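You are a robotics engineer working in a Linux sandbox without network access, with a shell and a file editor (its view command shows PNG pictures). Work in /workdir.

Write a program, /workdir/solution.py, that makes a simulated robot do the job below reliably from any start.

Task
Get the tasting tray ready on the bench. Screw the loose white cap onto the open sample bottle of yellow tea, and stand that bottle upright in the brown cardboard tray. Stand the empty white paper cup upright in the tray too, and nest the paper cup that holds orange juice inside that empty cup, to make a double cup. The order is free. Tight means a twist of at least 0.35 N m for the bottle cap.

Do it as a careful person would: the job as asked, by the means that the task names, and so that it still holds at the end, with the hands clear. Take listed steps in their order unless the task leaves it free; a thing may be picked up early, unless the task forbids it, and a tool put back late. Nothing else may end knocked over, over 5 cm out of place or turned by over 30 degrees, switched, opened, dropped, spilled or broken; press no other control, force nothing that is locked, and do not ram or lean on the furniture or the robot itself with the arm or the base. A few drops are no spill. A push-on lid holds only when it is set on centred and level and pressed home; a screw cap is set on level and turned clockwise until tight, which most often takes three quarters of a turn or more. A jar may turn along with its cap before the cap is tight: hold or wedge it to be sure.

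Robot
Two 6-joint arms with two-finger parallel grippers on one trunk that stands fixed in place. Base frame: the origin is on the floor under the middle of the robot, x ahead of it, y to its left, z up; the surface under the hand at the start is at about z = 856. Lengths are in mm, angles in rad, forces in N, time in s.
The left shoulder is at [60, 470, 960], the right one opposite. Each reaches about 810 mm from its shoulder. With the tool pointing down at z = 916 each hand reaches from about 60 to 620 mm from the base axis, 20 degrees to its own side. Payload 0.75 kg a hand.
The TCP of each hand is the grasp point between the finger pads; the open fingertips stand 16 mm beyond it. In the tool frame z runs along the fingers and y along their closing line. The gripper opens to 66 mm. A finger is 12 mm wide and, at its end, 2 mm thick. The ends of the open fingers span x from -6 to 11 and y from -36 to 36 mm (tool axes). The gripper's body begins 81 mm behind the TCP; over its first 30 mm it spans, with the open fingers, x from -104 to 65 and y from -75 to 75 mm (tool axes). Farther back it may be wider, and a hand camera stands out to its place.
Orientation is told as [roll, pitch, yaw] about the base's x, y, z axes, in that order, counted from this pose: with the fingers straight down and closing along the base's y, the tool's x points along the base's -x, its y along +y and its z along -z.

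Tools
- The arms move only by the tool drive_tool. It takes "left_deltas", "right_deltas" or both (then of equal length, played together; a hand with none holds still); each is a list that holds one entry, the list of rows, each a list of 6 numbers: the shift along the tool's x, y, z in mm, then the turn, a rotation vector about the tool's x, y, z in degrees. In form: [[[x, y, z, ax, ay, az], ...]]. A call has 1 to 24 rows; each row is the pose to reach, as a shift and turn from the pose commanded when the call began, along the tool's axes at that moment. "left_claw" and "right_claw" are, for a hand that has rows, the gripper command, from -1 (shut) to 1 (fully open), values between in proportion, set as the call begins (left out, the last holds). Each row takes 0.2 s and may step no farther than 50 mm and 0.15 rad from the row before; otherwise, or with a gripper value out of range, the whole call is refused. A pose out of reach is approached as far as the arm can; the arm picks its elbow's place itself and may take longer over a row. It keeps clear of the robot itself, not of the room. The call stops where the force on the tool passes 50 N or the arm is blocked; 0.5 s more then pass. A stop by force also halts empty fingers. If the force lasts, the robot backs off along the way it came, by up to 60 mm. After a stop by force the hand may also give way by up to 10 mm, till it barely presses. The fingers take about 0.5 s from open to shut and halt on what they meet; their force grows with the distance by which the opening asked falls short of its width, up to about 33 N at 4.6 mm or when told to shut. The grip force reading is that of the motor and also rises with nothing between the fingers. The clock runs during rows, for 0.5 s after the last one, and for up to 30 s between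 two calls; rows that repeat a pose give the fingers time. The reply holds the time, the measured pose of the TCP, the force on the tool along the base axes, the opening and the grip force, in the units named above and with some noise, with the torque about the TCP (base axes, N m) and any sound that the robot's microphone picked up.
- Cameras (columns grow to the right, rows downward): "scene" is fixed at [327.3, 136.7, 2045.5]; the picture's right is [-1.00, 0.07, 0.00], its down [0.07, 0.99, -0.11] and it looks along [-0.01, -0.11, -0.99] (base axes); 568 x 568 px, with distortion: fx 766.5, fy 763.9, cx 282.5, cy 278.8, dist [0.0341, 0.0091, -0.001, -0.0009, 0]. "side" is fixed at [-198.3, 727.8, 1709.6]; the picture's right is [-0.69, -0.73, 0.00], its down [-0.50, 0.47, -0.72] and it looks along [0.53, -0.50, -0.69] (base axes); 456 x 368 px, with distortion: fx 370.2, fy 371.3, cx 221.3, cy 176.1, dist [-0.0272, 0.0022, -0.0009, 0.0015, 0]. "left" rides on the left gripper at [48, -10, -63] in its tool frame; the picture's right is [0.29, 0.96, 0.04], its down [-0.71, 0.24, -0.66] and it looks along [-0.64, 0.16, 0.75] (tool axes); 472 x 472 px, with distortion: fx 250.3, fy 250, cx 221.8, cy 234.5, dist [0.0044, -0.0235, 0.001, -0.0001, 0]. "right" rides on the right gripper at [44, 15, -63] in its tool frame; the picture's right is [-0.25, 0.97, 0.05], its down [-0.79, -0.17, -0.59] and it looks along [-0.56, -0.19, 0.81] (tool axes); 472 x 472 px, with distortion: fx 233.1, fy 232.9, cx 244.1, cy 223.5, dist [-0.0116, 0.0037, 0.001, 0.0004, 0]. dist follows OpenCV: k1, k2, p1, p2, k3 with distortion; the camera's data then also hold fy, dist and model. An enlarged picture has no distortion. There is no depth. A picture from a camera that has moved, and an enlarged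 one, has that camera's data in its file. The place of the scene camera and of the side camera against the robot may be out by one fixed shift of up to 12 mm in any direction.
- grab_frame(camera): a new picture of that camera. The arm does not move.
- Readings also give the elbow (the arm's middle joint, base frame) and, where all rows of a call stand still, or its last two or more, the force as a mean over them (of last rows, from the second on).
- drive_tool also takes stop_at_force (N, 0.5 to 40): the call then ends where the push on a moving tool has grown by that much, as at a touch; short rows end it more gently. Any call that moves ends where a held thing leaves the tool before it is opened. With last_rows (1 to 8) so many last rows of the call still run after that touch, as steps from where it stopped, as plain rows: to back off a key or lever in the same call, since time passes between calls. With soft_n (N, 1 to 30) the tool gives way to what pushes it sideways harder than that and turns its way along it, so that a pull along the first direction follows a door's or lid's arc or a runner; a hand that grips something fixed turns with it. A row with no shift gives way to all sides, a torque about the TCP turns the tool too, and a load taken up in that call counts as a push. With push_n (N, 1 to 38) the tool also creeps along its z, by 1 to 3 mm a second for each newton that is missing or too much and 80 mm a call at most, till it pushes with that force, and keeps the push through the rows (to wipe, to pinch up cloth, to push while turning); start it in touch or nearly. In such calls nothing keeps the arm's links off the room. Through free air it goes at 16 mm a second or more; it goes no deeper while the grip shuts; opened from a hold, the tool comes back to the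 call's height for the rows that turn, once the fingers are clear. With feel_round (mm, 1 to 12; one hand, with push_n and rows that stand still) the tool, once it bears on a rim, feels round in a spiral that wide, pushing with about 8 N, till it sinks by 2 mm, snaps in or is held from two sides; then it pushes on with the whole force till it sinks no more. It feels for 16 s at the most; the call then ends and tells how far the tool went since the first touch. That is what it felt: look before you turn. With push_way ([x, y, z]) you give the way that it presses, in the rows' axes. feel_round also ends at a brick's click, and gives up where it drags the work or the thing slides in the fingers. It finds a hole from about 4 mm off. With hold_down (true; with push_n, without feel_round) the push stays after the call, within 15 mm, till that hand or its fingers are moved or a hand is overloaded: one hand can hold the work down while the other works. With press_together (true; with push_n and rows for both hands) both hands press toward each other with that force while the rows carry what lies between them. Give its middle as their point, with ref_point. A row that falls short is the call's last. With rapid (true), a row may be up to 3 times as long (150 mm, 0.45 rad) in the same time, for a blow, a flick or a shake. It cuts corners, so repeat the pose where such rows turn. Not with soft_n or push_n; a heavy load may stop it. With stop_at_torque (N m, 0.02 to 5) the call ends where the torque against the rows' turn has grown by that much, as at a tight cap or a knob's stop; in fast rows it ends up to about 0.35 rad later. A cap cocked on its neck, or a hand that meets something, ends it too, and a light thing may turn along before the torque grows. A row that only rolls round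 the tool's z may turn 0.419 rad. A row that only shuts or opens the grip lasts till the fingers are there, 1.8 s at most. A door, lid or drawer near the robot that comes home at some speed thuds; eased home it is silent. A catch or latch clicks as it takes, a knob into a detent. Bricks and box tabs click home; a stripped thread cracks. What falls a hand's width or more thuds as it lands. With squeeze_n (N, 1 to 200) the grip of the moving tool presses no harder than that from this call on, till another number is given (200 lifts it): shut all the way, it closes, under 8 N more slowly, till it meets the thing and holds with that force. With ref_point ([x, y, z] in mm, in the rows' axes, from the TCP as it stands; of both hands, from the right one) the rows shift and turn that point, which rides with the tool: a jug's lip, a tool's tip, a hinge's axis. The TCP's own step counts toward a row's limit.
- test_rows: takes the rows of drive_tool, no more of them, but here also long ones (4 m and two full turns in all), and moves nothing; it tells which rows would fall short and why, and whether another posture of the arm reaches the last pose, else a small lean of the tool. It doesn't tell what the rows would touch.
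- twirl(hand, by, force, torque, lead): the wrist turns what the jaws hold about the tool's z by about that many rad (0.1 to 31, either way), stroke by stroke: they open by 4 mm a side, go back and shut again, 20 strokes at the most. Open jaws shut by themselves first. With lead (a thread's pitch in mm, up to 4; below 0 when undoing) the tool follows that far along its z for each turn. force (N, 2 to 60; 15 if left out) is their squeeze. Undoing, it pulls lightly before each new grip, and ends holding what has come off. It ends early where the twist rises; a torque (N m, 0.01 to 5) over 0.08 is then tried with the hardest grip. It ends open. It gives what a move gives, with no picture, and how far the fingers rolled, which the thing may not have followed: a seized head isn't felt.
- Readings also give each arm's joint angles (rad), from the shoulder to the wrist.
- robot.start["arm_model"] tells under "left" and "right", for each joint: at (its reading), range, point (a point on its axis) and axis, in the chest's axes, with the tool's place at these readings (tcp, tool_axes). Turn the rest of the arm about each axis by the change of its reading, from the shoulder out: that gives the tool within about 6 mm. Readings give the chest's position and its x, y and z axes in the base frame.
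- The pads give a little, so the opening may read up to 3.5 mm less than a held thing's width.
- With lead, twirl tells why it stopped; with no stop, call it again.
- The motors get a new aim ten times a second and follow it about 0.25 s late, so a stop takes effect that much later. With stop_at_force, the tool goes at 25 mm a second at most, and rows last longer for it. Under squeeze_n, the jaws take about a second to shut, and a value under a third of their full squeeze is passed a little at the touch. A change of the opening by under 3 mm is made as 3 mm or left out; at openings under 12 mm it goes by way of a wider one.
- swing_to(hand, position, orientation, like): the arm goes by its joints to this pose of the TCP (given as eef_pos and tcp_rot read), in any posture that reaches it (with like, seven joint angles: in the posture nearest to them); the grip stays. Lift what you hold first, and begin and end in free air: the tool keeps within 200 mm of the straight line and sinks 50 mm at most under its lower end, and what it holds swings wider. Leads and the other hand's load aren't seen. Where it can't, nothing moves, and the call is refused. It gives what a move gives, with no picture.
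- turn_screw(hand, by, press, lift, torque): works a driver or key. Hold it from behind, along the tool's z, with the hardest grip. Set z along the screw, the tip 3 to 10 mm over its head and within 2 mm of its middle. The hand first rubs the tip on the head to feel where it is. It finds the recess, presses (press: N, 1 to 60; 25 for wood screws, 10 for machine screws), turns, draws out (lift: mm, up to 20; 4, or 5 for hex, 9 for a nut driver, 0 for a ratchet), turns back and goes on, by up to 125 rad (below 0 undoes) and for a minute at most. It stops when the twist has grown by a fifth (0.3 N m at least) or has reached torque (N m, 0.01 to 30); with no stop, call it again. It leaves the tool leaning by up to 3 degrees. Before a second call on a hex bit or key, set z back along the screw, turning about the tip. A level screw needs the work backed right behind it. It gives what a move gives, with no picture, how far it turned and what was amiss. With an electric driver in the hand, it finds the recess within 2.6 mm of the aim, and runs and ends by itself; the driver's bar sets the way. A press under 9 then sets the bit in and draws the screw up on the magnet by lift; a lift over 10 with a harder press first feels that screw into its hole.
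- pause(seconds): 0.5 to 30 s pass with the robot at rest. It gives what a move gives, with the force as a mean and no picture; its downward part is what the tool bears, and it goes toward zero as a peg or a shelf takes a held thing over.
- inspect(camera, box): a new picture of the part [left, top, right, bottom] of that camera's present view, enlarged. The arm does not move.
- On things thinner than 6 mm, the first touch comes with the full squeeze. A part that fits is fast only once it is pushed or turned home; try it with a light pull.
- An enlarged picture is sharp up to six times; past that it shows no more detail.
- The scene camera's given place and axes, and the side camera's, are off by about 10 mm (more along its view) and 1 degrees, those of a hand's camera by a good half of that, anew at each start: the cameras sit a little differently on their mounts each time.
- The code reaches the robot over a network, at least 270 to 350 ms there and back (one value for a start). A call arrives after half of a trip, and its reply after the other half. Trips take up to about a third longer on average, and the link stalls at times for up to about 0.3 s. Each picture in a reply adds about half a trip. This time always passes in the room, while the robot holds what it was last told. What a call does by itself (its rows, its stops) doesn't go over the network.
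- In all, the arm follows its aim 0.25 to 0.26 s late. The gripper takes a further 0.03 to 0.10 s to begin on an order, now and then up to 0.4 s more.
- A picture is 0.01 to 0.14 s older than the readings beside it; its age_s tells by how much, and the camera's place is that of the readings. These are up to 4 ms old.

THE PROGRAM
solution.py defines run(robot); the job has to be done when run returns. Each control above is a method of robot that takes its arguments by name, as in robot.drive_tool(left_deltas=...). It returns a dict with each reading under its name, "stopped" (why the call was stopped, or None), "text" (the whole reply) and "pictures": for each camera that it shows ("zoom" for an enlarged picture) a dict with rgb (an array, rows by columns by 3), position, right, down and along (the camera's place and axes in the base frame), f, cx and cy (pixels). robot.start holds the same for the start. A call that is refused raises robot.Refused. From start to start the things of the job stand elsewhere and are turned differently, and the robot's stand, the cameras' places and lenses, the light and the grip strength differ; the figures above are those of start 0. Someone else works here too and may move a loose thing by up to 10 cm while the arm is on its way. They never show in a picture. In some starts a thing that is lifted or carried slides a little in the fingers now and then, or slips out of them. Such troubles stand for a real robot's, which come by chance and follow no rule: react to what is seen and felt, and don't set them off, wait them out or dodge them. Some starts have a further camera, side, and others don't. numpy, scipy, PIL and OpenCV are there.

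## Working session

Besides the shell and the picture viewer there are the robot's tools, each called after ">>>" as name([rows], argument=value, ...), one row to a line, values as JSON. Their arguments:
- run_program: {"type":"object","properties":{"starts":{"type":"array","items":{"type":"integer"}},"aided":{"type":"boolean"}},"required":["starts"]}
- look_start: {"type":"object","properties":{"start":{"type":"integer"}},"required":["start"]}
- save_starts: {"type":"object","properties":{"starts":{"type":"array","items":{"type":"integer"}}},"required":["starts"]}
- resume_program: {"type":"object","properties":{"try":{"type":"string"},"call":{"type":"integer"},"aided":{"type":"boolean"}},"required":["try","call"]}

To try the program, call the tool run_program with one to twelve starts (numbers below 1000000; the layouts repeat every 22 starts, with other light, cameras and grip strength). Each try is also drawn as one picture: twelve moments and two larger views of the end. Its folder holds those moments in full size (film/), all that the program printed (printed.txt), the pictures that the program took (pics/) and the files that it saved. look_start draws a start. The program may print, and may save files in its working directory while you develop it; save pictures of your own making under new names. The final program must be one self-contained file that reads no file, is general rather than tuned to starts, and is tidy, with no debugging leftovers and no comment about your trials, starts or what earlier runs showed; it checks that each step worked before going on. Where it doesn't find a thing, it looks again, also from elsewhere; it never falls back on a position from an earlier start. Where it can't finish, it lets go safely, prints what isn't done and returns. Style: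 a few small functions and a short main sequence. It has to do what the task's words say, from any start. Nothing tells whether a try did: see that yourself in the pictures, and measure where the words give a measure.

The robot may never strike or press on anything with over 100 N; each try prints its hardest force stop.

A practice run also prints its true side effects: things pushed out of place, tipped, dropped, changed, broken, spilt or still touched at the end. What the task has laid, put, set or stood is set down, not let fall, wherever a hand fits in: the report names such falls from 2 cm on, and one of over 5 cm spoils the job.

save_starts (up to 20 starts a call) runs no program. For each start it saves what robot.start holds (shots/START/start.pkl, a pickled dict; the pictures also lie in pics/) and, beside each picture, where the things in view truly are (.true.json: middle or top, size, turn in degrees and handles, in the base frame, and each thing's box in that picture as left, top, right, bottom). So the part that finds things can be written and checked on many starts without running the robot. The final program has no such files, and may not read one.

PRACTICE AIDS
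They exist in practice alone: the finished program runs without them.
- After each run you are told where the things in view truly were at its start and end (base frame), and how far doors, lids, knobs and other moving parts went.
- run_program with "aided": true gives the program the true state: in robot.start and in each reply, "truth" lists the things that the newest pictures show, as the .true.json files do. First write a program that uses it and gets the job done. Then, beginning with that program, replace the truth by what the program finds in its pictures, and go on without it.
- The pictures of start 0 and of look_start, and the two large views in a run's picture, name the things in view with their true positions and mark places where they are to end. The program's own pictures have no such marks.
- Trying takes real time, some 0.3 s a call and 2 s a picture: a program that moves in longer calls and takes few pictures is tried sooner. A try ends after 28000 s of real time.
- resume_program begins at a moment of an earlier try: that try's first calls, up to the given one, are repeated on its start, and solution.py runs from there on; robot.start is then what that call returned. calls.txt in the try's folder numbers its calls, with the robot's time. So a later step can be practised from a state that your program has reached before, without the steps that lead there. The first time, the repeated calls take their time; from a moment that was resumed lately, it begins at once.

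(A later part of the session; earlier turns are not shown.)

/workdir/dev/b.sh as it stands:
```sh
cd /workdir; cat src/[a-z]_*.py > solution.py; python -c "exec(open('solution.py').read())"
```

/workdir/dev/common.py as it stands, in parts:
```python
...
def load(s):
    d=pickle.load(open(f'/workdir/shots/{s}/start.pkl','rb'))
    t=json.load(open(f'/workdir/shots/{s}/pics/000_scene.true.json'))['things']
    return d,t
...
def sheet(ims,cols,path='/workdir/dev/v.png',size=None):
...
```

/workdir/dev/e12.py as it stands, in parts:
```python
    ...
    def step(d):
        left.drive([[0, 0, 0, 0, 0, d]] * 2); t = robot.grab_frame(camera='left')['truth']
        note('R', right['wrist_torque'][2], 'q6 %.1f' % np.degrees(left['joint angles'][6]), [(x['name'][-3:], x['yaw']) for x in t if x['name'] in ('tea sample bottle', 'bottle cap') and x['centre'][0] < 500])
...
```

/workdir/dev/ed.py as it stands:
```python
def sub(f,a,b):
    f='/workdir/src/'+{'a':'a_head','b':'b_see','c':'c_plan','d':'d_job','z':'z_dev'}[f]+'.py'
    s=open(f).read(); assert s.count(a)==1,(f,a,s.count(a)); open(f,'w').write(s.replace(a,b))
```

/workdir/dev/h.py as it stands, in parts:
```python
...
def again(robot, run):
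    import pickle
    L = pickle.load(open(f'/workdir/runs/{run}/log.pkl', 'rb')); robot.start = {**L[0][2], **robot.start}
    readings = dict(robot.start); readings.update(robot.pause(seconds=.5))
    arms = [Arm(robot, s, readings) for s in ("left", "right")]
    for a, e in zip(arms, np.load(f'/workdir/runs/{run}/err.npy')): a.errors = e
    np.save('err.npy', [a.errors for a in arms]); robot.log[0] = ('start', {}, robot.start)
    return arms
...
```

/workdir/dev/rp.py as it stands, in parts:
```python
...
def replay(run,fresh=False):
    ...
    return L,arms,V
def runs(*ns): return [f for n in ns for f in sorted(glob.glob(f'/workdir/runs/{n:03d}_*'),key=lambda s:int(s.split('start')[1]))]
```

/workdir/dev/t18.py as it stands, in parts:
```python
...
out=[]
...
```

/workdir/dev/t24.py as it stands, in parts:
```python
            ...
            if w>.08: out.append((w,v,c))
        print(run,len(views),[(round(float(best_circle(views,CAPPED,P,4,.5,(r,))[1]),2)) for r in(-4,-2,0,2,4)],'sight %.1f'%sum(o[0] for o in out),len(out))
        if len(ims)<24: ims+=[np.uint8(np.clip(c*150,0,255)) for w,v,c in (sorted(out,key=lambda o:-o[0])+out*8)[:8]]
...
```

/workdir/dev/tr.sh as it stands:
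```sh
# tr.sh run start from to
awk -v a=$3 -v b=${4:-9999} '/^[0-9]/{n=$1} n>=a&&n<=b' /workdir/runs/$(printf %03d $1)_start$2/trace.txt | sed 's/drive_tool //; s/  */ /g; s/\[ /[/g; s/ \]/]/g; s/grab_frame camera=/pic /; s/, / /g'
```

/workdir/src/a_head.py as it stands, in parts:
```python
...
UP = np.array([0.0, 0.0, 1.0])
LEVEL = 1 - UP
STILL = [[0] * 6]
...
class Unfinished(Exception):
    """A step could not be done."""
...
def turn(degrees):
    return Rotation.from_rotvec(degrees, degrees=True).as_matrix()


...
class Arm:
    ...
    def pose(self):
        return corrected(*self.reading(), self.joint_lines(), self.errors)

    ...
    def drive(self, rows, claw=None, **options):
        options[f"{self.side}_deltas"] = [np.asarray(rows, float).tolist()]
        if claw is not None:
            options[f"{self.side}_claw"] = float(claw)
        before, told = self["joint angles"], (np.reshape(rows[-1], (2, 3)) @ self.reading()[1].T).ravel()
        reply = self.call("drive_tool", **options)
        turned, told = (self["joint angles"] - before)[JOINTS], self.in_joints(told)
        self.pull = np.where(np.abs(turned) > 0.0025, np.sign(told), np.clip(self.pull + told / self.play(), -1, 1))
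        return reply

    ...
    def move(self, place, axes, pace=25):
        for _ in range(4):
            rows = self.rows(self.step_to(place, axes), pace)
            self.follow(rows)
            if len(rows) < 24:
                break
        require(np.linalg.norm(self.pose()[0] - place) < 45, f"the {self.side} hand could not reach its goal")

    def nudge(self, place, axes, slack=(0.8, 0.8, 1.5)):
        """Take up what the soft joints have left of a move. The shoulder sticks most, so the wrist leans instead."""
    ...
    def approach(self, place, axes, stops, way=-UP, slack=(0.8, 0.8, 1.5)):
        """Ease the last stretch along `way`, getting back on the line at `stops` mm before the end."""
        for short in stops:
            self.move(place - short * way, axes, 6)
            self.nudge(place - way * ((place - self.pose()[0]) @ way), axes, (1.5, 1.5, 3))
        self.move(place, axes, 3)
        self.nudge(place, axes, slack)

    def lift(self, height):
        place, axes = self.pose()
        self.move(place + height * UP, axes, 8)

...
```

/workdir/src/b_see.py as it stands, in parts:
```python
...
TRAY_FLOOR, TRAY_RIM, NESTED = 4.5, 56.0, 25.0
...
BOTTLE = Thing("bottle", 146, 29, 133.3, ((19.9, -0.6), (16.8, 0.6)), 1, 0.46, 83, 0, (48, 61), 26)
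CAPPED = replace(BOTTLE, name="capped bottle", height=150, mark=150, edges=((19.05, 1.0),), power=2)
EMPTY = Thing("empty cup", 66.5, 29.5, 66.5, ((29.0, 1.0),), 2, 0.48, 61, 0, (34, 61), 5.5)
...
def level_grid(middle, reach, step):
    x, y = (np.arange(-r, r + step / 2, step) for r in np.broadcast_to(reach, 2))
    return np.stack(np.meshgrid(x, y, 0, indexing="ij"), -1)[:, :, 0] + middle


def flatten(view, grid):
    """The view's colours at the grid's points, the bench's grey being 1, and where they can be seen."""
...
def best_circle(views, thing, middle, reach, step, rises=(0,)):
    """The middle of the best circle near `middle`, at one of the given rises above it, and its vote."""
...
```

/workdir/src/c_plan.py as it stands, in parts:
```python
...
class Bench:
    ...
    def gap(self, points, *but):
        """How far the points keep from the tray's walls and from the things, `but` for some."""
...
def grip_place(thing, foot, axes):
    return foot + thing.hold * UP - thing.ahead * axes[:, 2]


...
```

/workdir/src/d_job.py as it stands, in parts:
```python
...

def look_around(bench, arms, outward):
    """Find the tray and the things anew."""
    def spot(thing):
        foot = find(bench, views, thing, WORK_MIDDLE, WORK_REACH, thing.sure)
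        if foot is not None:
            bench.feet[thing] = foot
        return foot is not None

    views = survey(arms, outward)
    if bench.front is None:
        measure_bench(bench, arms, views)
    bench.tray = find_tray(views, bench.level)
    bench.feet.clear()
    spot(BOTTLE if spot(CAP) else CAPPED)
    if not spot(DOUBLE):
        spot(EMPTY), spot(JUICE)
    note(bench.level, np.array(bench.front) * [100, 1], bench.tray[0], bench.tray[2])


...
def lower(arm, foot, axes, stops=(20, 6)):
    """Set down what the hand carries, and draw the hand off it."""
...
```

```bash
cd /workdir/dev && cat > t29.py <<'E'
from rp import *
ims=[]
for run,Ps in (('038_start68',[[543.8,-232.5,936.5]]),('038_start79',[[339.5,-17.2,930.5],[369.5,-100.5,930.5]]),('038_start87',[[467.5,-109.2,922]])):
  L,arms,V=replay('/workdir/runs/'+run)
  for P in map(np.array,Ps):
    views=V[:22]; g=level_grid(P,42,.5); out=[]
    for v in views:
        c,seen=flatten(v,g); ray=v.place-P; w=np.clip(ray[2]/np.linalg.norm(ray)**2*300,0,1)**2*seen.mean()
        if w>.08: out.append((w,v,c))
    print(run,[(round(float(best_circle(views,EMPTY,P,4,.5,(r,))[1]),2)) for r in(-4,-2,0,2,4)],'step1',round(float(best_circle(views,EMPTY,P,4,1)[1]),2),'sight %.1f'%sum(o[0] for o in out),len(out))
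    ims+=[np.uint8(np.clip(c*150,0,255)) for w,v,c in (sorted(out,key=lambda o:-o[0])+out*8)[:7]]
sheet(ims,7,size=170)
E
python t29.py; cd ..; for d in runs/038_*; do echo -n "${d##*start}: "; grep 'find .*views 1$' $d/trace.txt | sed 's/.*find \(...\).*vote /\1 /; s/ views 1//' | tr '\n' ' '; echo; done
```

```text
038_start68 [0.39, 0.43, 0.49, 0.56, 0.56] step1 0.48 sight 3.8 11
038_start79 [0.32, 0.36, 0.44, 0.56, 0.57] step1 0.45 sight 3.2 13
038_start79 [0.34, 0.41, 0.51, 0.6, 0.6] step1 0.51 sight 4.6 12
038_start87 [0.39, 0.43, 0.48, 0.53, 0.57] step1 0.46 sight 3.9 10
66: emp 0.59 emp 0.79 jui 0.65 emp 0.86 dou 0.83 bot 0.72 bot 0.75 bot 1.07 cap 0.98 bot 0.77 bot 0.70 bot 0.60 cap 0.86 cap 0.95 
68: emp 0.45 emp 0.74 bot 0.74 bot 0.75 cap 0.97 bot 0.79 bot 0.72 bot 0.71 cap 0.81 cap 0.83 
69: emp 0.70 emp 0.79 jui 0.75 emp 0.83 dou 0.80 cap 0.98 cap 0.98 bot 0.88 bot 1.03 cap 0.97 bot 0.80 bot 1.05 bot 0.89 cap 0.90 cap 0.73 
72: emp 0.63 emp 0.84 jui 0.62 emp 0.83 dou 0.83 bot 0.74 bot 0.69 cap 0.94 bot 0.90 bot 0.66 bot 0.59 cap 0.72 cap 0.79 
73: emp 0.78 emp 0.91 jui 0.85 emp 0.87 dou 0.86 cap 0.91 cap 0.93 bot 0.60 bot 0.65 cap 0.88 bot 0.89 bot 0.72 bot 0.66 cap 0.41 cap 0.69 
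74: emp 0.82 emp 0.87 jui 0.79 emp 0.89 dou 0.85 cap 0.97 cap 0.98 bot 0.86 bot 0.84 cap 0.98 bot 0.96 bot 0.65 bot 0.57 cap 0.62 cap 0.86 
76: emp 0.66 emp 0.82 jui 0.69 emp 0.87 dou 0.83 bot 0.84 bot 1.06 cap 0.96 bot 0.87 bot 0.60 bot 0.58 cap 0.89 cap 0.59 
79: emp 0.48 emp 0.64 bot 0.60 bot 0.95 cap 0.97 bot 0.80 bot 0.74 bot 0.67 cap 0.79 cap 0.86 
81: emp 0.72 emp 0.89 jui 0.78 emp 0.87 dou 0.76 cap 0.97 cap 0.97 bot 0.85 bot 0.89 cap 0.97 bot 0.92 bot 0.67 bot 0.61 cap 0.67 cap 0.75 
82: emp 0.55 emp 0.72 jui 0.60 emp 0.79 dou 0.22 bot 0.77 bot 1.03 cap 0.98 bot 0.83 bot 0.92 bot 0.84 cap 0.83 cap 0.85 
85: emp 0.76 emp 0.79 jui 0.65 emp 0.83 dou 0.23 cap 0.96 cap 0.93 bot 0.77 bot 0.76 cap 0.92 bot 0.94 bot 0.89 bot 0.74 cap 0.89 cap 0.81 
87: emp 0.11 emp 0.51 emp 0.60 bot 0.73 bot 1.01 cap 0.97 bot 0.58 bot 0.77 bot 0.75 cap 0.89 cap 0.87 
```

View /workdir/dev/v.png

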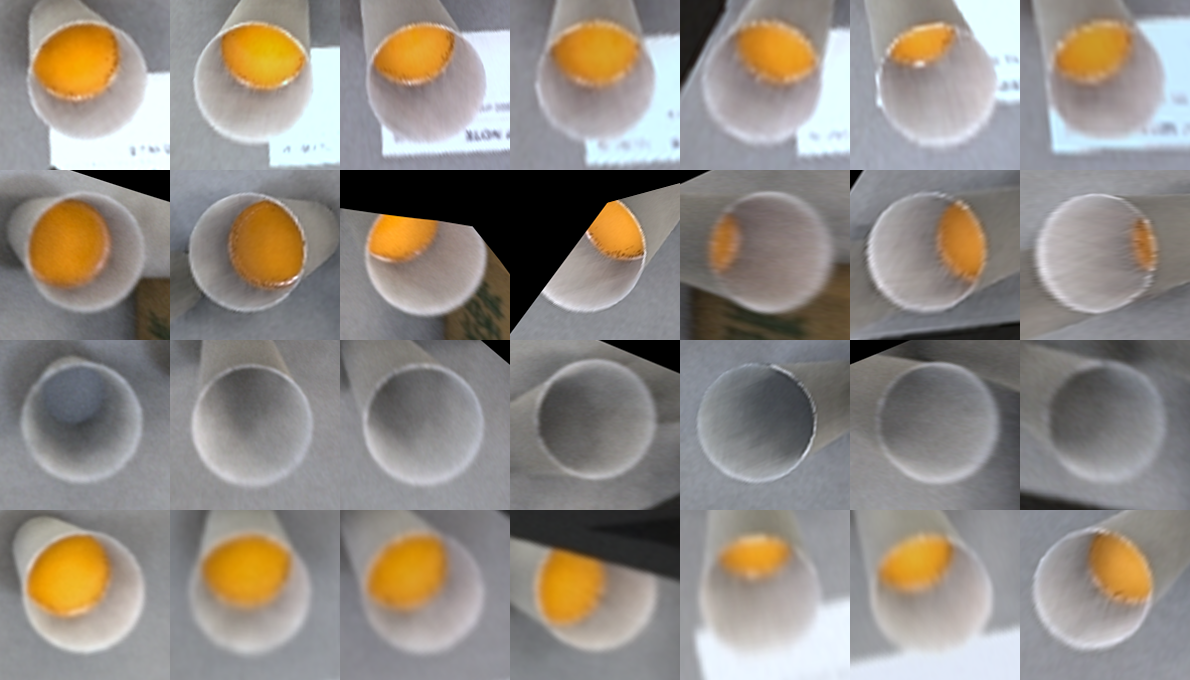

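```bash
cd /workdir/dev && cat > t30.py <<'E'
from rp import *
import re
rs=np.arange(-6,8.1,1)
for run in runs(38):
  L,arms,V=replay(run); P=[np.array(l.split('[')[1].split(']')[0].split(),float) for l in open(run+'/trace.txt') if 'find juice' in l and 'views 22' in l and float(l.split('vote')[1].split()[0])>.4][:2]
  o=[]
  for edges in (((29.0,1.0),),((28.3,.5),(29.6,.5)),((27.8,.5),(29.2,.5))):
    th=replace(EMPTY,edges=edges); s=''
    for p in P[:1]:
        v=[best_circle(V[:22],th,p,3,.5,(r,))[1] for r in rs]; s+=f' {v[6]:.2f} {max(v):.2f}@{rs[np.argmax(v)]:+.0f}'
    p=[np.array(l.split('[')[1].split(']')[0].split(),float) for l in open(run+'/trace.txt') if 'find empty' in l and l.endswith('views 1\n')][0]
    for view in V[22:24]:
        v=[best_circle([view],th,p,8,.5,(r,))[1] for r in rs]; s+=f' / {v[6]:.2f} {max(v):.2f}@{rs[np.argmax(v)]:+.0f}'
    o.append(s.replace('0.','.'))
  print(run[-2:],' |'.join(o))
E
time python t30.py
```

```text
66  .62 .63@+2 / .62 .64@-2 / .51 .69@+2 | .57 .58@+1 / .59 .61@-1 / .49 .61@+2 | .55 .56@+1 / .61 .61@+0 / .46 .58@+2
68  .68 .72@+2 / .47 .69@+2 / .18 .21@+1 | .62 .66@+2 / .46 .57@+2 / .16 .19@+1 | .59 .63@+3 / .46 .57@+3 / .16 .19@+1
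69  .67 .68@+1 / .72 .76@+2 / .63 .74@+1 | .61 .62@+1 / .61 .65@+2 / .52 .61@+1 | .57 .58@+1 / .54 .64@+3 / .46 .59@+2
72  .63 .63@+0 / .64 .66@-1 / .56 .56@+0 | .58 .58@+0 / .56 .56@-1 / .50 .50@+0 | .58 .58@+0 / .55 .55@+1 / .48 .48@+0
73  .69 .69@+0 / .79 .80@-1 / .59 .60@-1 | .64 .64@+0 / .72 .72@-1 / .55 .55@+0 | .64 .64@+0 / .70 .70@+1 / .56 .56@+0
74  .77 .77@+0 / .83 .83@+1 / .76 .77@-1 | .72 .72@+0 / .77 .77@+0 / .67 .67@+0 | .68 .68@+0 / .71 .75@+1 / .65 .65@+0
76  .63 .70@+2 / .67 .76@+4 / .55 .77@+2 | .58 .65@+3 / .62 .67@+2 / .49 .64@+2 | .57 .63@+3 / .59 .66@+4 / .41 .62@+3
79  .50 .61@+3 / .50 .57@+3 / .00 .02@-6 | .47 .57@+3 / .48 .50@+3 / .00 .02@-6 | .45 .53@+3 / .47 .49@+4 / .00 .02@-6
81  .70 .73@+1 / .74 .74@+0 / .51 .51@+0 | .67 .67@+1 / .63 .65@+1 / .41 .41@+0 | .63 .64@+1 / .56 .63@+2 / .39 .39@+0
82  .60 .63@+2 / .56 .68@+2 / .36 .41@+1 | .54 .58@+2 / .52 .62@+2 / .30 .35@+1 | .53 .56@+2 / .49 .60@+3 / .30 .34@+2
85  .62 .66@+2 / .79 .80@+2 / .73 .73@+0 | .57 .61@+2 / .75 .77@+1 / .56 .64@+1 | .54 .58@+2 / .68 .76@+3 / .49 .62@+2
87  .56 .66@+4 / .11 .11@-1 / .00 .00@-6 | .53 .62@+4 / .11 .11@+0 / .00 .00@-6 | .52 .59@+3 / .11 .11@+1 / .00 .00@-6
real	3m4.941s
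user	3m3.384s
sys	0m0.335s
```

```bash
cd /workdir/dev && python - <<'E'
from ed import sub
sub('b','2, 0.48, 61, 0,','2, 0.36, 61, 0,')
sub('b','''name="juice cup")''','''name="juice cup", hold=68)  # the fingertips must end well over the outer cup's rim''')
sub('b','''    for _ in range(3):
        peak =''','''    for other in set(bench.feet) & {BOTTLE, CAPPED} - {thing}:  # the bottle's body is as round as a cup's rim
        votes[np.linalg.norm((grid - bench.feet[other]) * LEVEL, axis=2) < 30] = 0
    for _ in range(3):
        peak =''')
sub('d','14, 0.68 * thing.sure)','14, 0.33)')
sub('a','''        self.drive(STILL, 1)
        self.load = None
''','''        """Open the hand. Where something halts the fingers, rise a little and try again."""
        for _ in range(3):
            self.drive(STILL, 1)
            if self["grip_width"] > 62:
                self.load = None
                return
            self.lift(5)
        raise Unfinished(f"the {self.side} hand did not open")
''')
sub('a','''# what the hand carries, and the tool axes that it was taken with
''','''# what the hand carries, and the tool axes that it was taken with
        self.sag = 0  # how much lower than meant it was gripped
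''')
sub('d','''    arm.load, arm.taken_with = thing, axes
''','''    arm.load, arm.taken_with = thing, axes
    arm.sag = (grip_place(thing, bench.feet[thing], axes) - arm.pose()[0])[2]
''')
sub('d','''    arm.approach(grip_place(thing, foot, axes), axes, stops, slack=(1.5, 1.5, 1))''','''    arm.approach(grip_place(thing, foot, axes) - arm.sag * UP, axes, stops, slack=(1.5, 1.5, 1))''')
sub('d','lower(arm, foot + NESTED * UP, leave,','lower(arm, foot + (NESTED + 1) * UP, leave,')
E
cd ..; python dev/sum.py 38 66 69 72 73 74 76 81 87 | sed 's/look_around/LA/g; s/lower/lo/g; s/ cup//g; s/pick /p /g'; n=$(grep 'held thing' runs/038_start66/trace.txt | head -1 | cut -d' ' -f1); sh dev/tr.sh 38 66 $((n-6)) $((n+8)) | cut -c1-150 | grep -v '# move\|# find\|# moved'
```

```text
038_start66 |0 LA |33 p empty |50 lo |59 p juice |77 lo TRAY[466, 33, 886]-16.0@88 |95 p bottle !!111:stopped in row 7 (left hand): the held thing left the tool; the commanded pose is now the measured one **111 the left hand was held up (stopped in row 7 (left hand): the held thing left the tool; the commanded pose is now the measured one)** |116 LA |149 p bottle |165 lo |172 p cap |190 steady bottle |204 seat_cap felt [-0.6, 1.7, -10.1] |219 screw_down stop24 t0.06 t0.1 t0.1 t0.1 t0.2 t0.65 |236 leave_bottle |241 p capped bottle |259 lo TRAY[467, 33, 886]-16.0@266 |270 LA
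038_start69 |0 LA |33 p empty |50 lo TRAY[455, 46, 880]11.0@59 |62 p juice |82 lo |96 p cap |111 lo |118 p bottle |134 lo |142 p cap |161 steady bottle |172 seat_cap |188 screw_down stop24 t0.18 t0.18 t0.17 t0.29 t0.43 t0.44 t0.64 |206 leave_bottle |211 p capped bottle |228 lo |245 LA
038_start72 |0 LA |33 p empty |53 lo |63 p juice |80 lo |98 p bottle |113 lo |120 p cap |140 steady bottle |152 seat_cap |167 screw_down stop24 t0.05 t0.08 t0.02 t0.56 |184 leave_bottle |189 p capped bottle |207 lo |222 LA
038_start73 |0 LA |33 p empty |59 lo |68 p juice |86 lo |106 p cap |124 lo |131 p bottle |147 lo |154 p cap |170 steady bottle F40@172 |181 seat_cap |195 screw_down stop23 t0.08 t0.05 t0.05 t0.09 t0.19 t0.68 |214 leave_bottle |219 p capped bottle v0.41@222 |237 lo |249 LA
038_start74 |0 LA |33 p empty |51 lo TRAY[441, -57, 885]11.0@62 |65 p juice |83 lo TRAY[440, -57, 885]11.0@91 |98 p cap |113 lo |120 p bottle |136 lo |143 p cap |158 steady bottle |170 seat_cap |184 screw_down stop24 t0.2 t0.17 t0.22 t0.25 t0.82 |202 leave_bottle |207 p capped bottle |225 lo |236 LA
038_start76 |0 LA |33 p empty |57 lo |67 p juice |85 lo |101 p bottle |116 lo |123 p cap |138 steady bottle |150 seat_cap felt [1.7, -0.3, 0.1] |167 screw_down stop24 t0.08 t0.05 t0.29 t0.86 |184 leave_bottle |189 p capped bottle |206 lo TRAY[430, -5, 890]9.0@216 |223 LA
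038_start81 |0 LA |33 p empty |53 lo |60 p juice |78 lo |93 p cap |112 lo |120 p bottle |140 lo |147 p cap |168 steady bottle F38@170 |180 seat_cap |194 screw_down stop23 t0.13 t0.17 t0.17 t0.18 t0.46 t0.67 |213 leave_bottle |218 p capped bottle |235 lo |247 LA
038_start87 |0 LA |33 p empty v0.11@36 **36 the empty is not where it was expected** |40 LA |73 p empty v0.51@76 |93 lo **100 the juice was not found** |104 LA **137 the juice was not found** |143 LA |176 p bottle |195 lo |202 p cap |218 steady bottle |229 seat_cap felt [0.7, 2.5, -9.9] |246 screw_down stop24 t0.13 t0.14 t0.15 t0.16 t0.46 t0.97 |264 leave_bottle |269 p capped bottle |288 lo |299 LA
105 189.7 left 2x[0.8 -0.3 -0.2 -0. 0.3 -0.] -> [490.3 262.3 940.8] F[-8.0 5.0 -0.2] Tz0.01 w65.9 g0.0
 # nudge err [0.2 -0.4 -0.4] q [0. 0.9 0.]
106 pic left
107 192.5 squeeze_n=26 left 4x[0. 0. 0. 0. 0. 0.] left_claw=-1.0 -> [489.9 262.8 940.6] F[-7.9 4.8 -0.4] Tz0.02 w49.7 g24.2
108 pic left
 # offset [-0.4 -0. -0.5]
109 194.7 left 4x[-13.6 -2.2 -47.1 0.1 -2.1 0.1] -> [488.7 262.0 967.2] F[1.6 0.0 -12.8] Tz0.03 w49.7 g23.2
110 pic left
 T bottle [490 263 956] yaw -98.0 tilt 1 foot 882.0
 # == travel
111 198.1 left 8x[-16.1 -2.6 -57.8 0. 0. 0.] -> [488.8 261.8 1030.0] F[7.9 -2.4 5.8] Tz-0.05 w1.1 g0.1 !! stopped in row 7 (left hand): the held thing
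 # TROUBLE the left hand was held up (stopped in row 7 (left hand): the held thing left the tool; the commanded pose is now the measured one)
 # == clear_hands
112 199.6 left 1x[0. 0. 0. 0. 0. 0.] left_claw=1.0 -> [488.8 261.8 1030.0] F[4.9 -1.1 3.2] Tz-0.03 w65.9 g0.0
 # == travel
113 201.0 left 3x[-5.6 -0.9 -19.2 0. 0. 0.] -> [488.5 262.0 1045.5] F[-8.2 4.1 -9.0] Tz0.01 w65.9 g0.0
114 203.9 left 10x[206.4 4. -105.1 0.1 15.3 1.3] -> [283.2 355.1 1092.0] F[10.1 -3.9 3.7] Tz0.02 w65.9 g0.0
115 205.2 left 2x[-5.8 -3.2 4. 0.3 1.1 1.1] -> [282.1 352.2 1089.9] F[-8.1 4.6 -9.8] Tz0.01 w65.9 g0.1
116 206.2 right 1x[0. 0. 0. 0. 0. 0.] right_claw=1.0 -> [281.8 -359.0 1090.8] F[1.1 0.6 2.5] Tz0.01 w65.9 g0.1
 # == look_around
117 207.9 left 4x[-17.7 -15.5 -59.7 -0.3 -0.9 -6.6] right 4x[-19.9 14.7 -62.4 0. -1.1 6.5] -> [293.6 332.1 1151.4] F[-8.0 6.0 -11.5] Tz-0.09 w65.9 g0.
118 pic left
 T bottle [490 267 929] yaw -95.0 tilt 0 foot 856.0
119 pic right
```

```bash
cd /workdir && python - <<'E'
import glob,re,numpy as np
Fz={}
for d in sorted(glob.glob('runs/038_*')):
    th=None; low=False; zs=[]; o=[]; pz=None
    for l in open(d+'/trace.txt'):
        if '== pick' in l: th=l.split('pick ')[1].strip(); zs=None
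        elif '# offset' in l: zs=[pz]
        elif '== lower' in l: low=True; o.append(f'{th[:4]} {max(zs)-zs[0]:.0f}')
        elif l[:1].isdigit() and '->' in l:
            z=float(l.split('-> [')[1].split(']')[0].split(',')[2]); F=[float(x) for x in re.search(r' F\[(.*?)\]',l)[1].split(',')]
            if zs: zs.append(z)
            if 'claw=1' in l: low=False
            if low: Fz.setdefault(th,[]).append(F[2])
            pz=z
    print(d[-2:],' '.join(o))
for k,v in Fz.items(): print(k,np.round(np.percentile(v,[50,90]),1),sorted(v)[-5:])
E
grep -n 'pick capped' -A200 runs/021_start24/trace.txt | grep -m1 -B8 -A14 '== lower' | cut -c1-150 | grep -v '# move\|# nudge' | head -0; awk '/== pick bottle/{f=1} f&&/offset/{g=1} g{print; if(++n>34) exit}' runs/021_start24/trace.txt | grep -v '# move\|# nudge' | sed 's/drive_tool//; s/  */ /g' | cut -c1-140
```

```text
66 empt 93 juic 120 bott 92 capp 126
68 empt 92 bott 31 capp 94
69 empt 89 juic 111 cap 31 bott 35 capp 91
72 empt 96 juic 102 bott 32 capp 89
73 empt 95 juic 101 cap 203 bott 31 capp 96
74 empt 92 juic 104 cap 31 bott 34 capp 92
76 empt 87 juic 104 bott 32 capp 96
79 empt 93 bott 100 capp 100
81 empt 101 juic 103 cap 32 bott 33 capp 94
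82 empt 87 juic 104 bott 89 capp 89
85 empt 90 juic 106 cap 200 bott 34 capp 89
87 empt 90 bott 92 capp 102
empty cup [4.5 6.8] [7.1, 7.2, 7.3, 7.8, 8.3]
juice cup [4.8 6.8] [6.9, 6.9, 7.2, 7.5, 9.0]
bottle [ 4.8 14.1] [14.2, 15.3, 32.0, 41.5, 42.3]
capped bottle [4.  9.8] [11.4, 20.6, 22.5, 26.8, 29.0]
cap [6.1 7.9] [6.6, 6.6, 7.1, 9.0, 9.4]
 # offset [-0.5 0.2 -1.4]
115 186.9 left 4x[ -7.6 0.7 -29. 0. 0. 0. ] -> [434.3, 251.6, 978.8] F[-9.2, 4.9, -10.0] Tz0.01 w55.1 g18.0
116 188.2 left 2x[ -3.4 0.4 -15.3 -0. 1.3 0. ] -> [434.4, 251.5, 994.5] F[-9.4, 4.6, -9.4] Tz-0.04 w55.1 g18.4
117 grab_frame camera=left
 T bottle [432, 255, 943] yaw 56.0 tilt 1 foot 869.0
 # == travel
118 190.7 left 6x[ 15.3 -75.1 -6.5 2.4 -4. 9.9] -> [386.8, 195.2, 996.4] F[15.0, -10.2, 2.8] Tz0.03 w55.4 g18.5
119 grab_frame camera=left
 T bottle [385, 201, 942] yaw 46.0 tilt 1 foot 869.0
120 192.2 left 1x[ 4.2 -3.9 -1.1 0.8 -0.4 0.1] -> [381.0, 194.6, 996.5] F[13.8, -12.3, 2.3] Tz0.02 w55.4 g18.6
 # == lower
121 193.5 left 2x[3.1 0.1 9.8 0. 0. 0. ] -> [380.5, 193.6, 996.2] F[11.1, -9.5, 9.7] Tz0.0 w55.4 g19.1
122 194.8 left 2x[ 1. 1.1 -0.3 -0. 0.3 0. ] -> [380.5, 193.9, 996.1] F[10.5, -9.0, 9.7] Tz0.03 w55.4 g19.0
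123 196.4 left 4x[ 7.2 0.7 21.6 0. 0. 0. ] -> [381.3, 194.0, 987.1] F[5.9, -5.0, 19.7] Tz0.05 w55.4 g18.7
124 198.6 left 7x[ 7.7 -0. 19.3 0. 0. 0. ] -> [380.6, 194.4, 973.2] F[2.9, -4.7, 21.5] Tz0.04 w55.4 g17.9
125 199.8 left 2x[ 2.3 -0.1 6.3 0. -0.8 0. ] -> [379.8, 194.8, 966.4] F[2.2, -4.1, 20.2] Tz0.14 w55.4 g17.9
126 grab_frame camera=left
 T bottle [378, 199, 942] yaw 43.0 tilt 0 foot 869.0
127 202.4 left 1x[0. 0. 0. 0. 0. 0.] left_claw=1.0 -> [379.6, 194.8, 966.3] F[-2.5, 2.8, -3.0] Tz-0.05 w65.9 g0.0 !! left hand out of reach,
128 206.0 left 13x[-36.2 2.6 -96.6 -0.1 4.9 0. ] -> [376.1, 200.4, 1035.1] F[-1.7, 0.8, -9.1] Tz0.03 w65.9 g0.0
129 grab_frame camera=left
 # find bottle [ 377.9 201.1 1003.3] vote 0.55 views 1
 # == pick cap
```

```bash
cd /workdir/dev && python - <<'E'
from ed import sub
sub('a','''            if (np.abs(step[:3]) < slack).all():
''','''            if (np.abs(step[:3]) < slack).all() or self.has_landed():
''')
sub('a','''            self.nudge(place - way * ((place - self.pose()[0]) @ way), axes, (1.5, 1.5, 3))
''','''            self.nudge(place - way * ((place - self.pose()[0]) @ way), axes, (1.5, 1.5, 3))
            if self.has_landed():
                return
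''')
sub('a','''    def check_grip(self, thing):''','''    def has_landed(self):
        """Whether the load bears on something. It does so early where it has slid in the fingers."""
        return self.load and self["force"][2] > 16

    def check_grip(self, thing):''')
sub('d','''grip_place(thing, foot, axes) - arm.sag * UP, axes, stops,''','''grip_place(thing, foot, axes) + (1 - arm.sag) * UP, axes, stops,''')
sub('d','foot + (NESTED + 1) * UP','foot + NESTED * UP')
sub('d','''    for level in min(here[2], place[2]) + np.arange(0, 220, 5):
        start, end = (np.r_[point[:2], max(point[2], level)] for point in (here, place))
        if bench.gap((start + parts * (end - start))[:, None] + body - 10 * UP, load) > 14:
            break
''','''    for level, bow in product(min(here[2], place[2]) + np.arange(0, 220, 5), (0, 0.2, -0.2) if load is BOTTLE else (0,)):
        start, end = (np.r_[point[:2], max(point[2], level)] for point in (here, place))
        way = start + parts * (end - start) + bow * (1 - np.abs(2 * parts - 1)) * np.cross(end - start, UP)
        if bench.gap(way[:, None] + body - 10 * UP, load) > 14:
            break
''')
sub('d','np.linspace(0, 1, 16)[:, None]','np.linspace(0, 1, 17)[:, None]')
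sub('d','''    arm.move(end, axes, 15 if load else 25)
''','''    if bow:
        arm.move(way[8], now @ turn(spin / 2), 15)
    arm.move(end, axes, 15 if load else 25)
''')
sub('d','"""Up, across and down: as low as leaves room for the hand and for what it carries."""','"""Up, across and down, as low as leaves room for the hand and its load. The open bottle rather goes round."""')
E
cd ..; sh dev/b.sh
```

```text
(no output)
```

>>> run_program(starts=[82,85,79,87,68,80,83,84], aided=true)

```text
start 82: the program ran to its end; ended at 429 s after 249 calls; force stops 0; side effects: none; picture: runs/039_start82/film.png
truly, at the start (base frame, mm): tea sample bottle middle [481.0, 246.0, 940.0], turned 25.0 degrees; delivery tray top [524.0, 44.0, 871.0], turned 3.0 degrees; paper tasting cup middle [431.0, -138.0, 900.0], turned 176.0 degrees; paper tasting cup middle [404.0, -234.0, 900.0], turned -23.0 degrees; bottle cap middle [603.0, 677.0, 1059.0], turned -93.0 degrees; cardboard delivery tray middle [524.0, 44.0, 895.0], turned 3.0 degrees; bottle cap middle [611.0, 778.0, 1064.0], turned -68.0 degrees; orange juice bottle middle [603.0, 677.0, 965.0], turned -93.0 degrees; peach tea bottle middle [611.0, 778.0, 968.0], turned -68.0 degrees; bottle cap middle [654.0, 582.0, 1064.0], turned -83.0 degrees; tag drawer middle [390.0, 535.0, 740.0], slid to 0.0 (shut 0.0, open 330.0); bottle cap middle [391.0, 232.0, 875.0], turned -34.0 degrees; oolong tea bottle middle [654.0, 582.0, 968.0], turned -83.0 degrees
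truly, at the end (base frame, mm): tea sample bottle middle [541.0, 71.0, 944.0], turned -20.0 degrees; delivery tray top [524.0, 44.0, 871.0], turned 3.0 degrees; paper tasting cup middle [469.0, 18.0, 904.0], turned -162.0 degrees; paper tasting cup middle [469.0, 18.0, 928.0], turned -5.0 degrees; bottle cap middle [541.0, 71.0, 1012.0], turned -175.0 degrees; tag drawer middle [390.0, 535.0, 740.0], slid to 0.0 (shut 0.0, open 330.0)
truly, parts that move: tag drawer slides from 0 (shut) to 330 (open) mm: 0 at the start, 0 to 0 on the way, 0 at the end; spares drawer slides from 0 (shut) to 330 (open) mm: 0 at the start, 0 to 0 on the way, 0 at the end; stationery drawer slides from 0 (shut) to 330 (open) mm: 0 at the start, 0 to 0 on the way, 0 at the end; kitchen scale tare button slides from 0 (shut) to 2 (open) mm: -0 at the start, -0 to -0 on the way, -0 at the end; power button slides from 0 (shut) to 3 (open) mm: -0 at the start, -0 to -0 on the way, -0 at the end

start 85: the program ran to its end; ended at 527 s after 303 calls; force stops 0; side effects: none; picture: runs/039_start85/film.png
truly, at the start (base frame, mm): tea sample bottle middle [498.0, 171.0, 942.0], turned -78.0 degrees; delivery tray top [448.0, -122.0, 873.0], turned -13.0 degrees; paper tasting cup middle [416.0, -241.0, 902.0], turned -99.0 degrees; paper tasting cup middle [327.0, -366.0, 902.0], turned 50.0 degrees; cardboard delivery tray middle [448.0, -122.0, 898.0], turned -13.0 degrees; bottle cap middle [720.0, 589.0, 1066.0], turned -81.0 degrees; bottle cap middle [690.0, 492.0, 1061.0], turned -106.0 degrees; delivery card middle [605.0, -301.0, 869.0], turned -77.0 degrees; peach tea bottle middle [720.0, 589.0, 970.0], turned -81.0 degrees; orange juice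 bottle middle [690.0, 492.0, 967.0], turned -106.0 degrees; bottle cap middle [414.0, 34.0, 877.0], turned -82.0 degrees; spares drawer middle [371.0, -383.0, 742.0], slid to 0.0 (shut 0.0, open 330.0); sponge middle [564.0, -518.0, 885.0]; bottle cap middle [719.0, 388.0, 1066.0], turned -96.0 degrees
truly, at the end (base frame, mm): tea sample bottle middle [406.0, -77.0, 946.0], turned -61.0 degrees; delivery tray top [448.0, -122.0, 873.0], turned -13.0 degrees; paper tasting cup middle [441.0, -163.0, 906.0], turned -125.0 degrees; paper tasting cup middle [441.0, -163.0, 931.0], turned 63.0 degrees; bottle cap middle [406.0, -77.0, 1014.0], turned -102.0 degrees; cardboard delivery tray middle [448.0, -122.0, 898.0], turned -13.0 degrees; spares drawer middle [371.0, -383.0, 742.0], slid to 0.0 (shut 0.0, open 330.0); sponge middle [564.0, -518.0, 885.0]; tag drawer middle [451.0, 399.0, 742.0], slid to 0.0 (shut 0.0, open 330.0)
truly, parts that move: spares drawer slides from 0 (shut) to 330 (open) mm: 0 at the start, 0 to 0 on the way, 0 at the end; tag drawer slides from 0 (shut) to 330 (open) mm: 0 at the start, 0 to 0 on the way, 0 at the end; kitchen scale tare button slides from 0 (shut) to 2 (open) mm: -0 at the start, -0 to -0 on the way, -0 at the end; stationery drawer slides from 0 (shut) to 330 (open) mm: 0 at the start, 0 to 0 on the way, 0 at the end; power button slides from 0 (shut) to 3 (open) mm: -0 at the start, -0 to -0 on the way, -0 at the end; print button slides from 0 (shut) to 3 (open) mm: -0 at the start, -0 to -0 on the way, -0 at the end

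start 79: the program ran to its end; ended at 409 s after 247 calls; force stops 0; side effects: none; picture: runs/039_start79/film.png
truly, at the start (base frame, mm): tea sample bottle middle [461.0, 296.0, 937.0], turned -61.0 degrees; delivery tray top [460.0, 118.0, 868.0], turned 0.0 degrees; paper tasting cup middle [361.0, -103.0, 897.0], turned -177.0 degrees; paper tasting cup middle [332.0, -19.0, 897.0], turned -159.0 degrees; bottle cap middle [351.0, 245.0, 872.0], turned -126.0 degrees; cardboard delivery tray middle [460.0, 118.0, 893.0], turned 0.0 degrees; delivery card middle [576.0, 23.0, 864.0], turned -101.0 degrees; spares drawer middle [376.0, -147.0, 737.0], slid to 0.0 (shut 0.0, open 330.0)
truly, at the end (base frame, mm): tea sample bottle middle [478.0, 146.0, 941.0], turned -84.0 degrees; delivery tray top [460.0, 118.0, 868.0], turned 0.0 degrees; paper tasting cup middle [411.0, 80.0, 901.0], turned 160.0 degrees; paper tasting cup middle [411.0, 80.0, 926.0], turned -128.0 degrees; bottle cap middle [478.0, 146.0, 1010.0], turned 105.0 degrees; sponge middle [580.0, -335.0, 880.0]; cardboard delivery tray middle [460.0, 118.0, 893.0], turned 0.0 degrees; stationery drawer middle [389.0, 246.0, 737.0], slid to 0.0 (shut 0.0, open 330.0)
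truly, parts that move: spares drawer slides from 0 (shut) to 330 (open) mm: 0 at the start, 0 to 0 on the way, 0 at the end; stationery drawer slides from 0 (shut) to 330 (open) mm: 0 at the start, 0 to 0 on the way, 0 at the end; kitchen scale tare button slides from 0 (shut) to 2 (open) mm: -0 at the start, -0 to -0 on the way, -0 at the end; print button slides from 0 (shut) to 3 (open) mm: -0 at the start, -0 to -0 on the way, -0 at the end; sticker roll lid turns from 0 (shut) to 105 (open) degrees: -0 at the start, -0 to -0 on the way, -0 at the end; power button slides from 0 (shut) to 3 (open) mm: -0 at the start, -0 to -0 on the way, -0 at the end

start 87: the program ran to its end; ended at 692 s after 435 calls; force stops 0; side effects: cup tipped; cup tipped; spilled 4 ml or g; something was spilt; picture: runs/039_start87/film.png
truly, at the start (base frame, mm): tea sample bottle middle [535.0, 302.0, 930.0], turned 136.0 degrees; delivery tray top [455.0, 90.0, 861.0], turned -1.0 degrees; paper tasting cup middle [379.0, -209.0, 890.0], turned 162.0 degrees; paper tasting cup middle [469.0, -111.0, 890.0], turned -98.0 degrees; bottle cap middle [587.0, 699.0, 1049.0], turned -98.0 degrees; bottle cap middle [603.0, 800.0, 1054.0], turned -73.0 degrees; cardboard delivery tray middle [455.0, 90.0, 884.0], turned -1.0 degrees; orange juice bottle middle [587.0, 699.0, 956.0], turned -98.0 degrees; peach tea bottle middle [603.0, 800.0, 958.0], turned -73.0 degrees; bottle cap middle [631.0, 601.0, 1054.0], turned -88.0 degrees; oolong tea bottle middle [631.0, 601.0, 958.0], turned -88.0 degrees; delivery card middle [614.0, -73.0, 857.0], turned -78.0 degrees; tag drawer middle [364.0, 573.0, 731.0], slid to 0.0 (shut 0.0, open 330.0); spares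 drawer middle [398.0, -213.0, 731.0], slid to 0.0 (shut 0.0, open 330.0); bottle cap middle [338.0, 297.0, 865.0], turned -48.0 degrees; kitchen scale tare button middle [652.0, 30.0, 876.0], slid to -0.0 (shut 0.0, open 2.0)
truly, at the end (base frame, mm): tea sample bottle middle [479.0, 114.0, 934.0], turned 103.0 degrees; delivery tray top [452.0, 89.0, 861.0], turned -1.0 degrees; paper tasting cup middle [394.0, 79.0, 885.0], turned -86.0 degrees; paper tasting cup middle [419.0, 80.0, 888.0], turned -89.0 degrees; bottle cap middle [479.0, 114.0, 1002.0], turned -169.0 degrees; cardboard delivery tray middle [452.0, 89.0, 884.0], turned -1.0 degrees; bottle cap middle [631.0, 601.0, 1054.0], turned -88.0 degrees; spares drawer middle [398.0, -213.0, 731.0], slid to 0.0 (shut 0.0, open 330.0)
truly, parts that move: tag drawer slides from 0 (shut) to 330 (open) mm: 0 at the start, 0 to 0 on the way, 0 at the end; spares drawer slides from 0 (shut) to 330 (open) mm: 0 at the start, 0 to 0 on the way, 0 at the end; kitchen scale tare button slides from 0 (shut) to 2 (open) mm: -0 at the start, -0 to -0 on the way, -0 at the end; stationery drawer slides from 0 (shut) to 330 (open) mm: 0 at the start, 0 to 0 on the way, 0 at the end; print button slides from 0 (shut) to 3 (open) mm: -0 at the start, -0 to -0 on the way, -0 at the end; power button slides from 0 (shut) to 3 (open) mm: -0 at the start, -0 to -0 on the way, -0 at the end; sticker roll lid turns from 0 (shut) to 105 (open) degrees: -0 at the start, -0 to -0 on the way, -0 at the end
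setback: the empty cup is not where it was expected
setback: the double cup is not where it was expected
setback: the empty cup was not found
setback: the tray was not found
setback: the tray was not found
not done: the cups are not doubled in the tray

start 68: the program ran to its end; ended at 427 s after 246 calls; force stops 0; side effects: none; picture: runs/039_start68/film.png
truly, at the start (base frame, mm): tea sample bottle middle [436.0, 252.0, 942.0], turned 58.0 degrees; delivery tray top [462.0, -33.0, 873.0], turned 5.0 degrees; paper tasting cup middle [387.0, -298.0, 902.0], turned 57.0 degrees; paper tasting cup middle [537.0, -237.0, 902.0], turned -86.0 degrees; cardboard delivery tray middle [462.0, -33.0, 897.0], turned 5.0 degrees; bottle cap middle [587.0, 607.0, 1061.0], turned -97.0 degrees; bottle cap middle [603.0, 708.0, 1066.0], turned -72.0 degrees; bottle cap middle [348.0, 79.0, 877.0], turned -79.0 degrees; orange juice bottle middle [587.0, 607.0, 968.0], turned -97.0 degrees; peach tea bottle middle [603.0, 708.0, 970.0], turned -72.0 degrees; bottle cap middle [632.0, 509.0, 1066.0], turned -87.0 degrees; delivery card middle [608.0, -181.0, 869.0], turned -88.0 degrees; oolong tea bottle middle [632.0, 509.0, 970.0], turned -87.0 degrees; tag drawer middle [365.0, 480.0, 743.0], slid to 0.0 (shut 0.0, open 330.0); spares drawer middle [403.0, -306.0, 743.0], slid to 0.0 (shut 0.0, open 330.0)
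truly, at the end (base frame, mm): tea sample bottle middle [409.0, -10.0, 946.0], turned 40.0 degrees; delivery tray top [462.0, -34.0, 873.0], turned 5.0 degrees; paper tasting cup middle [494.0, -57.0, 906.0], turned 105.0 degrees; paper tasting cup middle [494.0, -57.0, 931.0], turned -67.0 degrees; bottle cap middle [632.0, 509.0, 1066.0], turned -87.0 degrees; bottle cap middle [587.0, 607.0, 1061.0], turned -97.0 degrees; bottle cap middle [409.0, -10.0, 1014.0], turned 165.0 degrees; spares drawer middle [403.0, -306.0, 743.0], slid to 0.0 (shut 0.0, open 330.0); sponge middle [605.0, -418.0, 885.0]; oolong tea bottle middle [632.0, 509.0, 970.0], turned -87.0 degrees; orange juice bottle middle [587.0, 607.0, 968.0], turned -97.0 degrees
truly, parts that move: tag drawer slides from 0 (shut) to 330 (open) mm: 0 at the start, 0 to 0 on the way, 0 at the end; spares drawer slides from 0 (shut) to 330 (open) mm: 0 at the start, 0 to 0 on the way, 0 at the end; kitchen scale tare button slides from 0 (shut) to 2 (open) mm: -0 at the start, -0 to -0 on the way, -0 at the end; power button slides from 0 (shut) to 3 (open) mm: -0 at the start, -0 to -0 on the way, -0 at the end; stationery drawer slides from 0 (shut) to 330 (open) mm: 0 at the start, 0 to 0 on the way, 0 at the end; print button slides from 0 (shut) to 3 (open) mm: -0 at the start, -0 to -0 on the way, -0 at the end; sticker roll lid turns from 0 (shut) to 105 (open) degrees: -0 at the start, -0 to -0 on the way, -0 at the end

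start 80: the program ran to its end; ended at 433 s after 259 calls; force stops 0; side effects: none; picture: runs/039_start80/film.png
truly, at the start (base frame, mm): tea sample bottle middle [419.0, 33.0, 938.0], turned -65.0 degrees; delivery tray top [429.0, -100.0, 869.0], turned -12.0 degrees; paper tasting cup middle [348.0, -303.0, 898.0], turned -49.0 degrees; paper tasting cup middle [464.0, -321.0, 898.0], turned -125.0 degrees; bottle cap middle [612.0, 519.0, 1057.0], turned -101.0 degrees; cardboard delivery tray middle [429.0, -100.0, 894.0], turned -12.0 degrees; bottle cap middle [651.0, 418.0, 1062.0], turned -91.0 degrees; bottle cap middle [633.0, 618.0, 1062.0], turned -76.0 degrees; orange juice bottle middle [612.0, 519.0, 963.0], turned -101.0 degrees; delivery card middle [600.0, -230.0, 865.0], turned -99.0 degrees; oolong tea bottle middle [651.0, 418.0, 966.0], turned -91.0 degrees; spares drawer middle [372.0, -382.0, 738.0], slid to 0.0 (shut 0.0, open 330.0); peach tea bottle middle [633.0, 618.0, 966.0], turned -76.0 degrees; tag drawer middle [382.0, 405.0, 738.0], slid to 0.0 (shut 0.0, open 330.0); bottle cap middle [315.0, 37.0, 873.0], turned -108.0 degrees
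truly, at the end (base frame, mm): tea sample bottle middle [386.0, -62.0, 942.0], turned -58.0 degrees; delivery tray top [428.0, -99.0, 869.0], turned -12.0 degrees; paper tasting cup middle [441.0, -130.0, 902.0], turned -28.0 degrees; paper tasting cup middle [441.0, -130.0, 927.0], turned -109.0 degrees; bottle cap middle [386.0, -62.0, 1010.0], turned -167.0 degrees; bottle cap middle [612.0, 519.0, 1057.0], turned -101.0 degrees; spares drawer middle [372.0, -382.0, 738.0], slid to 0.0 (shut 0.0, open 330.0); bottle cap middle [651.0, 418.0, 1062.0], turned -91.0 degrees; cardboard delivery tray middle [428.0, -99.0, 894.0], turned -12.0 degrees; tag drawer middle [382.0, 405.0, 738.0], slid to 0.0 (shut 0.0, open 330.0); orange juice bottle middle [612.0, 519.0, 963.0], turned -101.0 degrees; oolong tea bottle middle [651.0, 418.0, 966.0], turned -91.0 degrees
truly, parts that move: spares drawer slides from 0 (shut) to 330 (open) mm: 0 at the start, 0 to 0 on the way, 0 at the end; tag drawer slides from 0 (shut) to 330 (open) mm: 0 at the start, 0 to 0 on the way, 0 at the end; kitchen scale tare button slides from 0 (shut) to 2 (open) mm: -0 at the start, -0 to -0 on the way, -0 at the end; power button slides from 0 (shut) to 3 (open) mm: -0 at the start, -0 to -0 on the way, -0 at the end; stationery drawer slides from 0 (shut) to 330 (open) mm: 0 at the start, 0 to 0 on the way, 0 at the end; sticker roll lid turns from 0 (shut) to 105 (open) degrees: -0 at the start, -0 to -0 on the way, -0 at the end

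start 83: the program ran to its end; ended at 407 s after 245 calls; force stops 0; side effects: none; picture: runs/039_start83/film.png
truly, at the start (base frame, mm): tea sample bottle middle [433.0, 310.0, 941.0], turned -131.0 degrees; delivery tray top [461.0, 19.0, 872.0], turned -13.0 degrees; paper tasting cup middle [373.0, -110.0, 901.0], turned -35.0 degrees; paper tasting cup middle [421.0, -179.0, 901.0], turned -118.0 degrees; bottle cap middle [334.0, 266.0, 876.0], turned -48.0 degrees; cardboard delivery tray middle [461.0, 19.0, 897.0], turned -13.0 degrees; delivery card middle [571.0, -163.0, 868.0], turned -78.0 degrees; stationery drawer middle [407.0, 158.0, 741.0], slid to 0.0 (shut 0.0, open 330.0); spares drawer middle [391.0, -235.0, 741.0], slid to 0.0 (shut 0.0, open 330.0)
truly, at the end (base frame, mm): tea sample bottle middle [406.0, 58.0, 945.0], turned -159.0 degrees; delivery tray top [461.0, 19.0, 872.0], turned -13.0 degrees; paper tasting cup middle [469.0, -12.0, 905.0], turned 25.0 degrees; paper tasting cup middle [469.0, -12.0, 930.0], turned -106.0 degrees; bottle cap middle [406.0, 58.0, 1013.0], turned -170.0 degrees; sponge middle [530.0, -404.0, 884.0]; spares drawer middle [391.0, -235.0, 741.0], slid to 0.0 (shut 0.0, open 330.0)
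truly, parts that move: stationery drawer slides from 0 (shut) to 330 (open) mm: 0 at the start, 0 to 0 on the way, 0 at the end; spares drawer slides from 0 (shut) to 330 (open) mm: 0 at the start, 0 to 0 on the way, 0 at the end; tag drawer slides from 0 (shut) to 330 (open) mm: 0 at the start, 0 to 0 on the way, 0 at the end; print button slides from 0 (shut) to 3 (open) mm: -0 at the start, -0 to -0 on the way, -0 at the end; power button slides from 0 (shut) to 3 (open) mm: -0 at the start, -0 to -0 on the way, -0 at the end; kitchen scale tare button slides from 0 (shut) to 2 (open) mm: -0 at the start, -0 to -0 on the way, -0 at the end; sticker roll lid turns from 0 (shut) to 105 (open) degrees: -0 at the start, -0 to -0 on the way, -0 at the end

start 84: the program ran to its end; ended at 402 s after 246 calls; force stops 0; side effects: none; picture: runs/039_start84/film.png
truly, at the start (base frame, mm): tea sample bottle middle [419.0, 245.0, 932.0], turned 144.0 degrees; delivery tray top [420.0, -69.0, 863.0], turned -9.0 degrees; paper tasting cup middle [328.0, -236.0, 892.0], turned -44.0 degrees; paper tasting cup middle [433.0, -270.0, 892.0], turned 113.0 degrees; bottle cap middle [303.0, 94.0, 867.0], turned -34.0 degrees; cardboard delivery tray middle [420.0, -69.0, 887.0], turned -9.0 degrees; delivery card middle [522.0, -153.0, 859.0], turned -23.0 degrees; stationery drawer middle [342.0, 70.0, 733.0], slid to 0.0 (shut 0.0, open 330.0); spares drawer middle [352.0, -323.0, 733.0], slid to 0.0 (shut 0.0, open 330.0)
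truly, at the end (base frame, mm): tea sample bottle middle [370.0, -31.0, 936.0], turned 110.0 degrees; delivery tray top [420.0, -69.0, 863.0], turned -9.0 degrees; paper tasting cup middle [430.0, -98.0, 896.0], turned -25.0 degrees; paper tasting cup middle [430.0, -98.0, 921.0], turned 130.0 degrees; bottle cap middle [599.0, 487.0, 1057.0], turned -88.0 degrees; bottle cap middle [370.0, -31.0, 1005.0], turned -164.0 degrees; bottle cap middle [556.0, 586.0, 1052.0], turned -98.0 degrees; sponge middle [571.0, -421.0, 875.0]; spares drawer middle [352.0, -323.0, 733.0], slid to 0.0 (shut 0.0, open 330.0); oolong tea bottle middle [599.0, 487.0, 960.0], turned -88.0 degrees; orange juice bottle middle [556.0, 586.0, 958.0], turned -98.0 degrees; cardboard delivery tray middle [420.0, -69.0, 887.0], turned -9.0 degrees; delivery card middle [522.0, -153.0, 859.0], turned -23.0 degrees
truly, parts that move: stationery drawer slides from 0 (shut) to 330 (open) mm: 0 at the start, 0 to 0 on the way, 0 at the end; spares drawer slides from 0 (shut) to 330 (open) mm: 0 at the start, 0 to 0 on the way, 0 at the end; tag drawer slides from 0 (shut) to 330 (open) mm: 0 at the start, 0 to 0 on the way, 0 at the end; print button slides from 0 (shut) to 3 (open) mm: -0 at the start, -0 to -0 on the way, -0 at the end; power button slides from 0 (shut) to 3 (open) mm: -0 at the start, -0 to -0 on the way, -0 at the end; kitchen scale tare button slides from 0 (shut) to 2 (open) mm: -0 at the start, -0 to -0 on the way, -0 at the end; sticker roll lid turns from 0 (shut) to 105 (open) degrees: -0 at the start, -0 to -0 on the way, -0 at the end
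```

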